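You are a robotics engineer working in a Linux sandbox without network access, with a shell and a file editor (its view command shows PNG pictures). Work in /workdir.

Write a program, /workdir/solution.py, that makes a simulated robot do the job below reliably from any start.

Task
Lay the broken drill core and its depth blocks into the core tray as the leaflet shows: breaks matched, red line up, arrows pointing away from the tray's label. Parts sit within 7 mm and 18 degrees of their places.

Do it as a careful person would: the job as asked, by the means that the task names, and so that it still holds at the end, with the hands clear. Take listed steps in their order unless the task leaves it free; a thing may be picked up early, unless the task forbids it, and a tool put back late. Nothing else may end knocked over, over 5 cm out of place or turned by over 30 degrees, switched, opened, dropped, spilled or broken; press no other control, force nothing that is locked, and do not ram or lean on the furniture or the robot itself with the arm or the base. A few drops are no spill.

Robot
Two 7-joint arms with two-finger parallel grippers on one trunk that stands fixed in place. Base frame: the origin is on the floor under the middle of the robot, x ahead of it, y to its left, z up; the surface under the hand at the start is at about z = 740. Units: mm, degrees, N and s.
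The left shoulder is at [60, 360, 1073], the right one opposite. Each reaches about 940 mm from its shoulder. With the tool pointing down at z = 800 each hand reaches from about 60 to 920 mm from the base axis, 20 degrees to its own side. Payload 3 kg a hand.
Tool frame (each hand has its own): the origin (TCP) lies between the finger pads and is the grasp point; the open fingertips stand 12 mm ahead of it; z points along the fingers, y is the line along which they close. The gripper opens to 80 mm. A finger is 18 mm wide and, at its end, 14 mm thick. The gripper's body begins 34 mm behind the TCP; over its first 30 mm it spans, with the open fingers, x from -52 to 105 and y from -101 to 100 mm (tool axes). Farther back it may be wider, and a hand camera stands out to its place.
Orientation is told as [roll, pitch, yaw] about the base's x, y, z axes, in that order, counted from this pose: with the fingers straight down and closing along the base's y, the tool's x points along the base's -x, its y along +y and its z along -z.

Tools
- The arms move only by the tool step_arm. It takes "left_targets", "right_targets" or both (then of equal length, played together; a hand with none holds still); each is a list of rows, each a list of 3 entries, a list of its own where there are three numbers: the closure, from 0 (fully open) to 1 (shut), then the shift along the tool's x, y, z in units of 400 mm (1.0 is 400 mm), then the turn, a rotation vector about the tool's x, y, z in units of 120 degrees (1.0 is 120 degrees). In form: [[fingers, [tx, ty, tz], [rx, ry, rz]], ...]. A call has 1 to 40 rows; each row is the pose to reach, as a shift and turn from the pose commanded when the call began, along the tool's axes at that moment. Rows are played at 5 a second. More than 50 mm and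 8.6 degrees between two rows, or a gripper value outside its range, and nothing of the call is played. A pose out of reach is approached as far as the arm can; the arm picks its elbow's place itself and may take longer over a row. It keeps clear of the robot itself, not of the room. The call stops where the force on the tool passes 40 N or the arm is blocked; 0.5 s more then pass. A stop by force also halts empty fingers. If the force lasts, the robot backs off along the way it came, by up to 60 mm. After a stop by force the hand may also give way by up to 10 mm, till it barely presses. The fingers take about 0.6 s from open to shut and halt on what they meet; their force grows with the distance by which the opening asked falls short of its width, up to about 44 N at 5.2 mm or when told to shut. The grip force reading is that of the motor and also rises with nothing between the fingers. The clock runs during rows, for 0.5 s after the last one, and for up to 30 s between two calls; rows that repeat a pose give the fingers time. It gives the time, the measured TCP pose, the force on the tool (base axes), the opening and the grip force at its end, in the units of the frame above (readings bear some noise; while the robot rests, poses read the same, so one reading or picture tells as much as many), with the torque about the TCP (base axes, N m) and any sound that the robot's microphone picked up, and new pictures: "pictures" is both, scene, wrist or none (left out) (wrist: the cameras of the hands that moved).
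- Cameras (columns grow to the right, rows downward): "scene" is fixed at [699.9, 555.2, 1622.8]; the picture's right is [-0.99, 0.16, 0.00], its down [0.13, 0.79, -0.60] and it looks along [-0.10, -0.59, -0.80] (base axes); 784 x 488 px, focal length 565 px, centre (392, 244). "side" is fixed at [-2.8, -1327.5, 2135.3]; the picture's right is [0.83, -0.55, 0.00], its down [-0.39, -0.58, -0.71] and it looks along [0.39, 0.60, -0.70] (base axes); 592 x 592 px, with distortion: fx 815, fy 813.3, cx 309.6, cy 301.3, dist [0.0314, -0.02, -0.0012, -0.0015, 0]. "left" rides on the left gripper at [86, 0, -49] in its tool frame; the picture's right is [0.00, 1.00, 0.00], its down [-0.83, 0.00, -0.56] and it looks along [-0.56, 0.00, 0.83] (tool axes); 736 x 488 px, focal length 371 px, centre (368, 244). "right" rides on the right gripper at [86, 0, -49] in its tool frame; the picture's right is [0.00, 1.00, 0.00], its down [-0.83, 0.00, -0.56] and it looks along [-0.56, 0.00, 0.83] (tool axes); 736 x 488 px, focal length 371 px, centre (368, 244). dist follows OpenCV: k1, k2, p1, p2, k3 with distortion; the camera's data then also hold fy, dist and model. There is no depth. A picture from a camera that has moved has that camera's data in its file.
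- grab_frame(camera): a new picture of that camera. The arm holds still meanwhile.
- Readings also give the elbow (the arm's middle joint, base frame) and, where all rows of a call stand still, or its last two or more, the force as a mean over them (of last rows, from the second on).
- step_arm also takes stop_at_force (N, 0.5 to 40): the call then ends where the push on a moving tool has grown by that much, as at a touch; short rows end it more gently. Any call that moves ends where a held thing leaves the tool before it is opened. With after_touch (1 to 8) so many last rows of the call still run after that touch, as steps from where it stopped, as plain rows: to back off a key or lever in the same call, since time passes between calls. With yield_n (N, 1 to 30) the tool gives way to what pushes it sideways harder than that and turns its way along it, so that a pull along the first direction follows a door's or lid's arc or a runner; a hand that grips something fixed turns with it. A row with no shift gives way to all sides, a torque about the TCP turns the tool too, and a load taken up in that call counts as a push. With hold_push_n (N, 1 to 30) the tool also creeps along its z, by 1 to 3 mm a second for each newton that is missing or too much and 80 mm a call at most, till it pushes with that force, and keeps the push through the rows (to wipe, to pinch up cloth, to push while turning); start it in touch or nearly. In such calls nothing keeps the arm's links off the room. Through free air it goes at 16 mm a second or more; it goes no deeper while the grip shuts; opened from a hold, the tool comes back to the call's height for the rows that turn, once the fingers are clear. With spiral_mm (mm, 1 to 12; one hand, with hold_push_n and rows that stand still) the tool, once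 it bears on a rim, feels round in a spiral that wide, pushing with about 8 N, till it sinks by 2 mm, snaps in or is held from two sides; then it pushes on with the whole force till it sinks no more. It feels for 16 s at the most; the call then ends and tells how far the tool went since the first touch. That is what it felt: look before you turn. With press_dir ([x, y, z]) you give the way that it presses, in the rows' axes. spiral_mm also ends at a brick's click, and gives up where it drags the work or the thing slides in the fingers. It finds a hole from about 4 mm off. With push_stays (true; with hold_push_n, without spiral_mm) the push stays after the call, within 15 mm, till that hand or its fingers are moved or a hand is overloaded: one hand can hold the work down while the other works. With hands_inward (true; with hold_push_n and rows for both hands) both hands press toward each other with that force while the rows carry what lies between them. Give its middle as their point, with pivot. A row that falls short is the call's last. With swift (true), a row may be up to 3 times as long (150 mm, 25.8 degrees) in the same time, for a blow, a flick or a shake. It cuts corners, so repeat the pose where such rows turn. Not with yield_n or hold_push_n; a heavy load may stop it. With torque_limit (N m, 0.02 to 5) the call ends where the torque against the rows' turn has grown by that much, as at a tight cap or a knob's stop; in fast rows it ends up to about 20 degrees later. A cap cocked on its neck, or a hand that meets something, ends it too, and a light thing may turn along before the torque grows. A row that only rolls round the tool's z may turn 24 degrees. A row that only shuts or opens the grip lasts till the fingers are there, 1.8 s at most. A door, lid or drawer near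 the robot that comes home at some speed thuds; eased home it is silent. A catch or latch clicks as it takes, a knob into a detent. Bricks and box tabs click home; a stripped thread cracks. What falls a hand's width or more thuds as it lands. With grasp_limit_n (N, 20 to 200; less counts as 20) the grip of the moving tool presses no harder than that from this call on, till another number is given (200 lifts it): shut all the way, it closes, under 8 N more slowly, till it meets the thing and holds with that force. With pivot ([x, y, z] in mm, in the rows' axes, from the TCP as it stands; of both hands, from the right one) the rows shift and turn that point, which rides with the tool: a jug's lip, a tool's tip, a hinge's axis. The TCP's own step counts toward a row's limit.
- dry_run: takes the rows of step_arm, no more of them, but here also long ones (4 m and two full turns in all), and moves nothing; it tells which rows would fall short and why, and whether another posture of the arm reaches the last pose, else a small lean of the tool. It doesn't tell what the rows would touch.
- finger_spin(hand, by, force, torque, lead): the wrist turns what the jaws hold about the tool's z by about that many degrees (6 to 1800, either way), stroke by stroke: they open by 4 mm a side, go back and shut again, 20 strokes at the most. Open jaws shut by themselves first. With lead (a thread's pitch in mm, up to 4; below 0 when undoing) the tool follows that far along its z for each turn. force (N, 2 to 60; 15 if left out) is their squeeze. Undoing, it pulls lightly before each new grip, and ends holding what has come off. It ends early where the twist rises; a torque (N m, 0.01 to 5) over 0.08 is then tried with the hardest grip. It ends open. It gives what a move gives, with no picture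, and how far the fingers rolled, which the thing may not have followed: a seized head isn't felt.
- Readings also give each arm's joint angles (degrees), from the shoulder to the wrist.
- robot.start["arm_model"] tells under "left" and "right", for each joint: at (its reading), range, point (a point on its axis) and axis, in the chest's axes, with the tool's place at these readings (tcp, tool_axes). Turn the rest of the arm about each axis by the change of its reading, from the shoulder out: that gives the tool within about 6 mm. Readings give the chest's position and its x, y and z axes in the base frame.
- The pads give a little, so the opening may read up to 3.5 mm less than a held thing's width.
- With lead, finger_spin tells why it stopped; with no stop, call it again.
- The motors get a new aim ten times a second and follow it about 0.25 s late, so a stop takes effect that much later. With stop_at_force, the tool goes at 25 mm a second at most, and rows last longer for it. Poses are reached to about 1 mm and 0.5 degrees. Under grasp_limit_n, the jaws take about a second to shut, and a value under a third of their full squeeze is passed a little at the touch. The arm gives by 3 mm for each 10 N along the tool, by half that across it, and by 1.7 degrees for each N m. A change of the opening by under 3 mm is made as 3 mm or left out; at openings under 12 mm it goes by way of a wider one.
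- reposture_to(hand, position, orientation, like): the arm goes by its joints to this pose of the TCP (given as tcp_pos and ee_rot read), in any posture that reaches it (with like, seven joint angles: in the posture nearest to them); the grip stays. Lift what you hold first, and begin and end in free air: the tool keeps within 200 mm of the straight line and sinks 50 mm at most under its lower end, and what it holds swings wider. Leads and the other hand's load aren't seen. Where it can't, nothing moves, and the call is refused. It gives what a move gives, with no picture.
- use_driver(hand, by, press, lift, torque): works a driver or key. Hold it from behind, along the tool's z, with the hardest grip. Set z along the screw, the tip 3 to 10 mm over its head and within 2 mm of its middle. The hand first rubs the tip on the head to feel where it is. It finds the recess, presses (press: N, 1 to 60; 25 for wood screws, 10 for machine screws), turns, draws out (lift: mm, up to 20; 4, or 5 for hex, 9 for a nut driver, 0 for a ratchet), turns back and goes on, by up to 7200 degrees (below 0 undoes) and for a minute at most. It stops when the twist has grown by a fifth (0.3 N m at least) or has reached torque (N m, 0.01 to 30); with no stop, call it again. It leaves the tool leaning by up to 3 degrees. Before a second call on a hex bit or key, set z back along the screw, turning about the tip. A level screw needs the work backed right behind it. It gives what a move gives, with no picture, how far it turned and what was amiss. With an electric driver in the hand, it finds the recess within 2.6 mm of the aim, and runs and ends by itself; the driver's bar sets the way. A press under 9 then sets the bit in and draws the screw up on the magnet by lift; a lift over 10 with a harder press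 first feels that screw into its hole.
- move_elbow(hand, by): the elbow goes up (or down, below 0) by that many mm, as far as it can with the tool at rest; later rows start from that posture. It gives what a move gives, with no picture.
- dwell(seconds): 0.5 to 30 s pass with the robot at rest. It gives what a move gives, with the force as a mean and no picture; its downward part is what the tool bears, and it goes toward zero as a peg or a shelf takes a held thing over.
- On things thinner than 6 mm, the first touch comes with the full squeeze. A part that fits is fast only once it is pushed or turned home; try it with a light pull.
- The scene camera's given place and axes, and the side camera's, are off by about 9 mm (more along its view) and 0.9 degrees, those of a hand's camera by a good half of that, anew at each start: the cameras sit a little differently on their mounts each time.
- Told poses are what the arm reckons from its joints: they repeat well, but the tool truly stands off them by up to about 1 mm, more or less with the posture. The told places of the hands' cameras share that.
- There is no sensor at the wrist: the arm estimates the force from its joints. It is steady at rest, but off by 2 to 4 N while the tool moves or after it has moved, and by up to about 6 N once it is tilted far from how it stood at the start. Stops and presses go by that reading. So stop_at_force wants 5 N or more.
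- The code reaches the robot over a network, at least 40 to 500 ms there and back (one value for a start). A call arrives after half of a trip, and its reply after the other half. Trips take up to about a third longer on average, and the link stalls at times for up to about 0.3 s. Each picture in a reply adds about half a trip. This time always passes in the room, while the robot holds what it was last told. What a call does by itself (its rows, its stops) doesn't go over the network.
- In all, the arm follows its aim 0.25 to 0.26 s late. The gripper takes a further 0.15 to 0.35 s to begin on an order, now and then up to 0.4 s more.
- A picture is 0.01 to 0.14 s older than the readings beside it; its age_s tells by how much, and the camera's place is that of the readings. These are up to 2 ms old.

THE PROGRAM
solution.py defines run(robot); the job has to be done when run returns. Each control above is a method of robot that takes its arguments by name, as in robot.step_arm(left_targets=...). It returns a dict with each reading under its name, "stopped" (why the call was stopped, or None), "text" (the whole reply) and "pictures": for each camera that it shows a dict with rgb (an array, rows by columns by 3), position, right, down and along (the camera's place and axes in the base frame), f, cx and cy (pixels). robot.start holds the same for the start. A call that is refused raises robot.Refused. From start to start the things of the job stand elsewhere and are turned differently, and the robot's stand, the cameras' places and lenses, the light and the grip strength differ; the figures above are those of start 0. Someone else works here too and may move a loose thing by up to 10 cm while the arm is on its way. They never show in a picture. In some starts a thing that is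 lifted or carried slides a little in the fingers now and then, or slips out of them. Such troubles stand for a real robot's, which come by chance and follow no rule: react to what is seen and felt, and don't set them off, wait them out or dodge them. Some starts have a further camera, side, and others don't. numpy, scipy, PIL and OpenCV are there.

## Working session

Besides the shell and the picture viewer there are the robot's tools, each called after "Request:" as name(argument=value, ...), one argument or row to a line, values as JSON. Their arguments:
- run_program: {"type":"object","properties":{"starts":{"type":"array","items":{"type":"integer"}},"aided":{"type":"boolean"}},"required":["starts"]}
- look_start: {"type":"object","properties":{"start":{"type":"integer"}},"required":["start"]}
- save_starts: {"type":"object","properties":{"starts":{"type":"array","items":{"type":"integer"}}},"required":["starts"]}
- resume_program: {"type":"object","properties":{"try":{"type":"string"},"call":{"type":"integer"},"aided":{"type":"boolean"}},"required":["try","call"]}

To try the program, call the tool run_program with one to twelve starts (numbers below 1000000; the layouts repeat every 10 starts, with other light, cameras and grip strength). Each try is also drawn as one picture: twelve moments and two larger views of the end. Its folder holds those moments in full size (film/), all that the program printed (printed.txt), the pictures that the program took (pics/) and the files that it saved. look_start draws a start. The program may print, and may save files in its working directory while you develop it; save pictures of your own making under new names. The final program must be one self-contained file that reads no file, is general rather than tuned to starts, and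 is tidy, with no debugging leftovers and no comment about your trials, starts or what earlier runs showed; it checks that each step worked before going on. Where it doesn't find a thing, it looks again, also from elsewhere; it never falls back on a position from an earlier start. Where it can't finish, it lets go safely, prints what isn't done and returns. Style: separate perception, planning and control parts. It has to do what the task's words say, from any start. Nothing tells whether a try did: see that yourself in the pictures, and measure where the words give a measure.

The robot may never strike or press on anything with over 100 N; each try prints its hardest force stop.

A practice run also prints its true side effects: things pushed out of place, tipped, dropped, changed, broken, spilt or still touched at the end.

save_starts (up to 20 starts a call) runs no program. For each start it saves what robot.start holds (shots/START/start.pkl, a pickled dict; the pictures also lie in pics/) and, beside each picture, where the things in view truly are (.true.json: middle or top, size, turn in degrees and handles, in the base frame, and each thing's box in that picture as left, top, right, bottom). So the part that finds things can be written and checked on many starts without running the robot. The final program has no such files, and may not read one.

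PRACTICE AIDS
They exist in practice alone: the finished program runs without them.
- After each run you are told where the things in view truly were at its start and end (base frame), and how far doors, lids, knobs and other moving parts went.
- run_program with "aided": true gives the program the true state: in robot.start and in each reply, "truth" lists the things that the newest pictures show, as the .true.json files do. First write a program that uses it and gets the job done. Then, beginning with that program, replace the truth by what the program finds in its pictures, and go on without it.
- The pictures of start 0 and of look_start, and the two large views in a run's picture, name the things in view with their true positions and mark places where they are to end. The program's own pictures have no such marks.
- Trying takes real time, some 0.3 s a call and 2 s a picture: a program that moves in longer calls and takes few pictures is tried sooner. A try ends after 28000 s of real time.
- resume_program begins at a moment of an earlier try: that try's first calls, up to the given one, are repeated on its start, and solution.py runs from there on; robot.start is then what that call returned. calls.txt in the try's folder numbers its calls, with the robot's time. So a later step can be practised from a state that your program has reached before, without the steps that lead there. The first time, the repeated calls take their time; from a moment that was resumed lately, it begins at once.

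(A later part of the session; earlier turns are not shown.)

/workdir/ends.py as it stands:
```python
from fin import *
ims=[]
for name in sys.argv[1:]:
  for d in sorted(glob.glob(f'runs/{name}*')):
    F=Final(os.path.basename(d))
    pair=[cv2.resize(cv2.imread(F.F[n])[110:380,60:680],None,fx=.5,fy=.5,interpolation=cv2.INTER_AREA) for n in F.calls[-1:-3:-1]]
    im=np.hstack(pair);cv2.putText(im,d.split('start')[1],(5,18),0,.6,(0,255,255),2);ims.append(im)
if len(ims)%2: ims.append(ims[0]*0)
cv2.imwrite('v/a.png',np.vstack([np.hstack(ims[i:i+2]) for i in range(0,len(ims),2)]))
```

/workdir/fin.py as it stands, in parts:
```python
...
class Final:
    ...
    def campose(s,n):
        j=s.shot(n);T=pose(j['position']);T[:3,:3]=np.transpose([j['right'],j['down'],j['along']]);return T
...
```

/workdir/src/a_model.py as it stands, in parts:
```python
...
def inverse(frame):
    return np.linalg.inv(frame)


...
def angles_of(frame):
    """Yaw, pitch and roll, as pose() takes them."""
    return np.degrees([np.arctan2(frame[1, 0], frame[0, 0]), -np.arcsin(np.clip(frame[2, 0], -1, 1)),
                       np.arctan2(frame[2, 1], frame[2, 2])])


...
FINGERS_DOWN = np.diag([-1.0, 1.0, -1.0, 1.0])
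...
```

View /workdir/v/a.png

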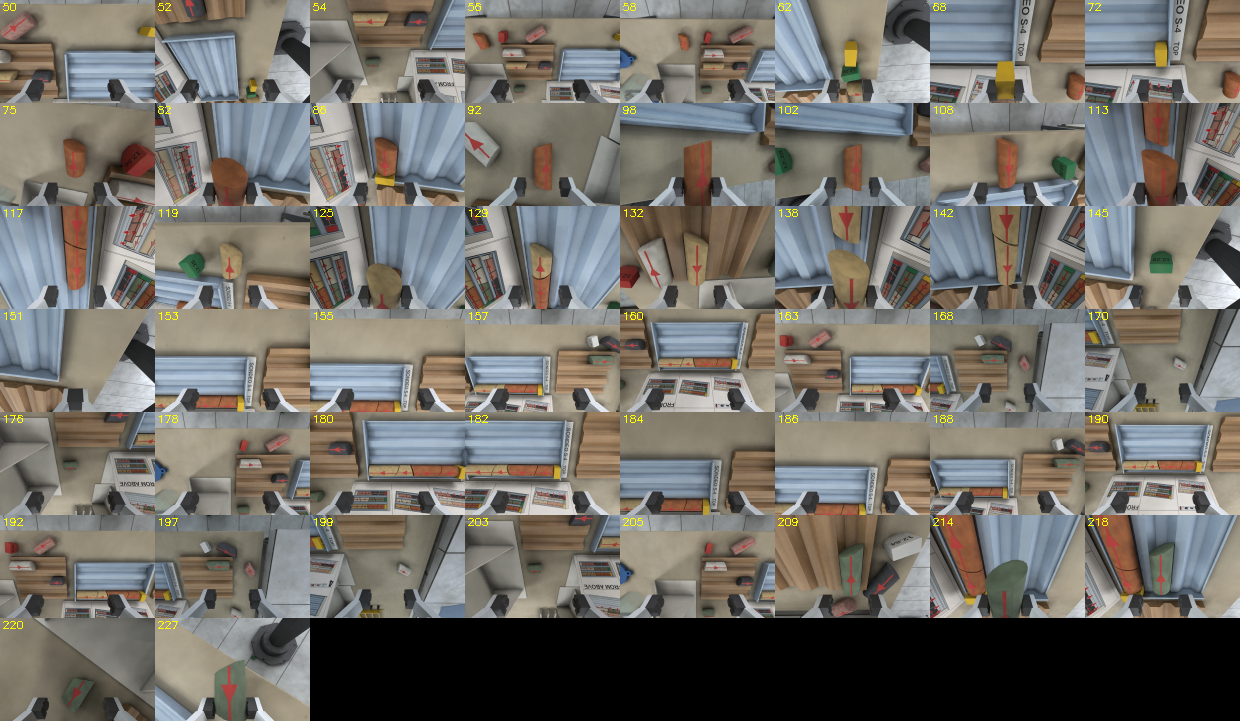

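```bash
cd /workdir && python ends.py 066 067; cp v/a.png v/b.png; ls runs/066_start129; grep -v "step_arm$\|grab_frame$" runs/066_start129/calls.txt | head -20; python - <<'EOF'
from fin import *
F=Final('066_start129')
def tool(n):
    side='left' if 'left' in F.F[n] else 'right';return side,F.campose(n)@inverse(F.mount[side])
print(*['%d %s %s %s'%(n,tool(n)[0][0],tool(n)[1][:3,3].round().astype(int),angles_of(tool(n)[1]@FINGERS_DOWN).round().astype(int)) for n in F.calls[23:]],sep='; ')
EOF
```

```text
calls.txt
film
film.png
pics
printed.txt
solution.py
9 13.3 s reposture_to
23 30.5 s reposture_to
41 61.6 s reposture_to
59 91.0 s reposture_to
98 208.5 s reposture_to
112 240.9 s reposture_to
141 301.9 s reposture_to
158 341.8 s move_elbow
173 375.0 s reposture_to
237 512.2 s reposture_to
251 544.2 s reposture_to
278 603.4 s reposture_to
346 762.6 s reposture_to
354 783.1 s move_elbow
362 798.2 s reposture_to
379 837.2 s move_elbow
380 838.1 s reposture_to
408 899.5 s reposture_to
414 913.8 s reposture_to
62 r [ 543 -302  838] [65 20  0]; 68 r [773  83 843] [180  20   0]; 72 r [773  83 846] [-180   20    0]; 75 r [ 627 -297  833] [ 91 -10  -4]; 81 r [773  43 831] [ 91 -10  -9]; 85 r [768  43 831] [ 91 -10  -6]; 87 r [552 164 823] [72  0 -4]; 92 r [772 -30 828] [90  0 -4]; 96 r [768 -29 830] [90  0 -6]; 100 l [633 192 831] [-90   0  -1]; 105 l [532 230 797] [-180    0    0]; 109 l [530 230 822] [180  -1  -1]; 115 r [531 226 822] [-180   -1   -5]; 121 r [773 -98 828] [90  0 -5]; 125 r [767 -98 830] [90 -1 -5]; 128 r [ 702 -412  831] [90  0  0]; 134 r [ 773 -168  829] [90  0 -5]; 138 r [ 769 -167  829] [90  0 -5]; 144 l [553  54 828] [155   0   0]; 150 l [716  83 833] [-90   0   0]; 154 l [715  83 833] [-89   0   0]; 159 l [691 430 822] [108  10   0]; 166 l [715  41 826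] [-90  10   0]; 170 l [716  40 828] [-90  10  -1]; 175 r [ 909 -388  831] [125  19 -19]; 182 r [ 898 -421  824] [125  19 -19]; 184 r [ 881 -373  828] [ 86   0 -18]; 191 r [ 870 -405  821] [ 87   0 -18]; 193 r [ 926 -375  832] [ 51 -28 -20]; 199 r [ 902 -366  824] [ 52 -28 -21]; 201 r [ 938 -418  826] [152  39 -10]; 209 r [ 904 -412  898] [  0 -15   0]; 211 r [ 893 -438  830] [-74 -19  19]; 216 r [ 868 -428  823] [-75 -19  19]; 218 r [ 868 -424  837] [-62 -10  12]; 222 r [ 846 -413  828] [-63 -10  12]; 224 r [ 873 -352  822] [ 58   0 -14]; 230 r [540  75 795] [180   0  23]; 234 r [538  96 818] [-180   -1   22]; 239 l [551  71 820] [0 0 1]; 244 l [715 -43 826] [-90   0   0]; 248 l [716 -44 826] [-90  -1  -1]; 253 r [ 548 -459  820] [57  0  1]; 259 r [ 715 -112  826] [90  0  0]; 263 r [ 717 -111  826] [90 -1  0]; 266 r [546 306 825] [ 94 -20   1]; 272 r [ 715 -184  829] [ 90 -20   0]; 276 r [ 716 -181  829] [ 90 -20  -1]; 282 l [ 569 -207  827] [-133    0    0]; 288 l [658  82 833] [-90   0   0]; 292 l [657  83 833] [-90   0   0]; 294 l [ 550 -116  821] [-108    0   -1]; 299 l [658  46 827] [-90   0   0]; 303 l [659  44 827] [-90  -1  -1]; 306 l [894 284 818] [ 88   9 -23]; 308 l [907 282 819] [122  40  -5]; 316 l [527 151 792] [-151   40   -6]; 320 l [530 148 818] [-151   40   -6]; 323 l [553 148 818] [33  0 18]; 330 l [539 157 797] [180   0 -18]; 334 l [540 138 817] [-180   -1  -20]; 336 l [540 197 853] [-180    0  -12]; 342 l [530 177 852] [-165    0  -11]; 349 r [541 166 819] [  0   0 -18]; 355 r [657 -21 826] [90  0  0]; 359 r [659 -21 828] [90 -1  1]; 365 l [836 193 822] [178  10   1]; 371 l [658 -98 828] [-90  10   0]; 375 l [ 659 -100  828] [-90   9  -1]; 383 r [ 771 -320  833] [90  0  2]; 388 r [ 657 -151  828] [ 90 -10   0]; 392 r [ 659 -150  829] [ 90 -10   1];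 394 r [561 -18 822] [-38   0   0]; 400 r [ 658 -202  827] [90  0  0]; 404 r [ 658 -201  829] [90  2  0]; 406 r [ 735 -156  937] [ 0 15  0]; 411 l [731  54 940] [35 15  0]
```

View /workdir/v/b.png

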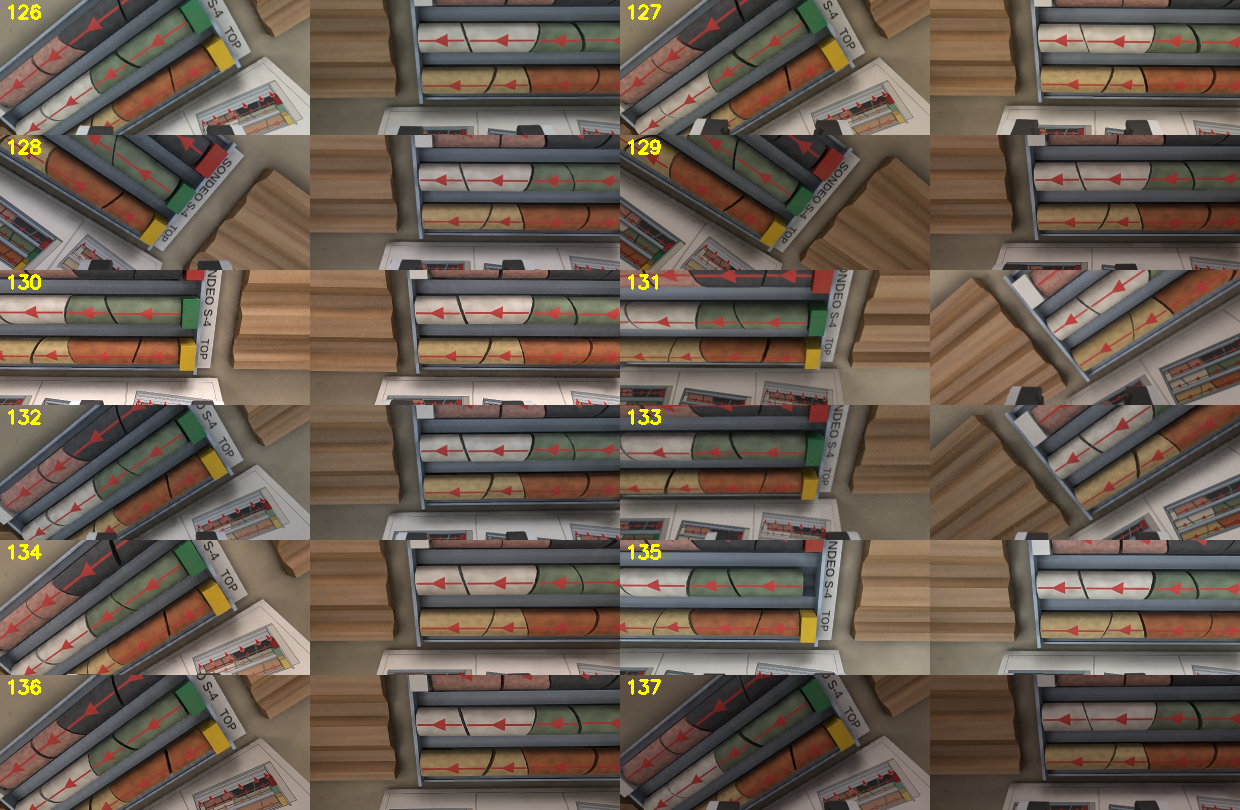

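```bash
cd /workdir && cmp solution.py final_v4.py && cmp solution.py runs/067_start137/solution.py && echo same; head -30 solution.py; grep -n -i -E "open\(|pickle|truth|debug|trial|start [0-9]|imwrite|sleep|TODO" solution.py; grep -n "print(" solution.py
```

```text
same
"""Lay a broken drill core and its depth blocks into the core tray, as the leaflet shows.

Models      the shapes of the parts, the tray, the racks and the hand, and the leaflet's plan.
Perception  calibrates the hand cameras on the tray and fits those shapes to the pictures.
Planning    picks arm, grasp and, where needed, a spot to set a part down and take it anew.
Control     moves the arms, and checks each step by sight and by feel before the next.

Lengths are in mm, angles in degrees; poses are 4 x 4 matrices in the base frame.
"""
import contextlib
import functools
import itertools
import operator
import zlib
from collections import namedtuple

import cv2
import numpy as np
from scipy import ndimage
from scipy.spatial import cKDTree
from scipy.spatial.transform import Rotation

# ======================================================================================
# Geometry
# ======================================================================================

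X, Y, Z = np.eye(3)


def pose(position=(0, 0, 0), yaw=0.0, pitch=0.0, roll=0.0):
736:                trial = moved(best, *step)
737:                if (value := gain(trial)) > most:
738:                    best, most = trial, value
1119:        """Whether a loose part might in truth be a missing one of the same colour."""
1782:            print("The tray could not be found.")
1796:                print(f"Done: all parts are seen within {distance:.1f} mm and {angle:.1f} degrees of their places.")
1999:            print(f"The {part.name} slipped out of the hand.")
2067:            print(f"Not done: the {part.name} is not at its place in the tray.")
2081:        print(f"The job was broken off: {reason}")
```

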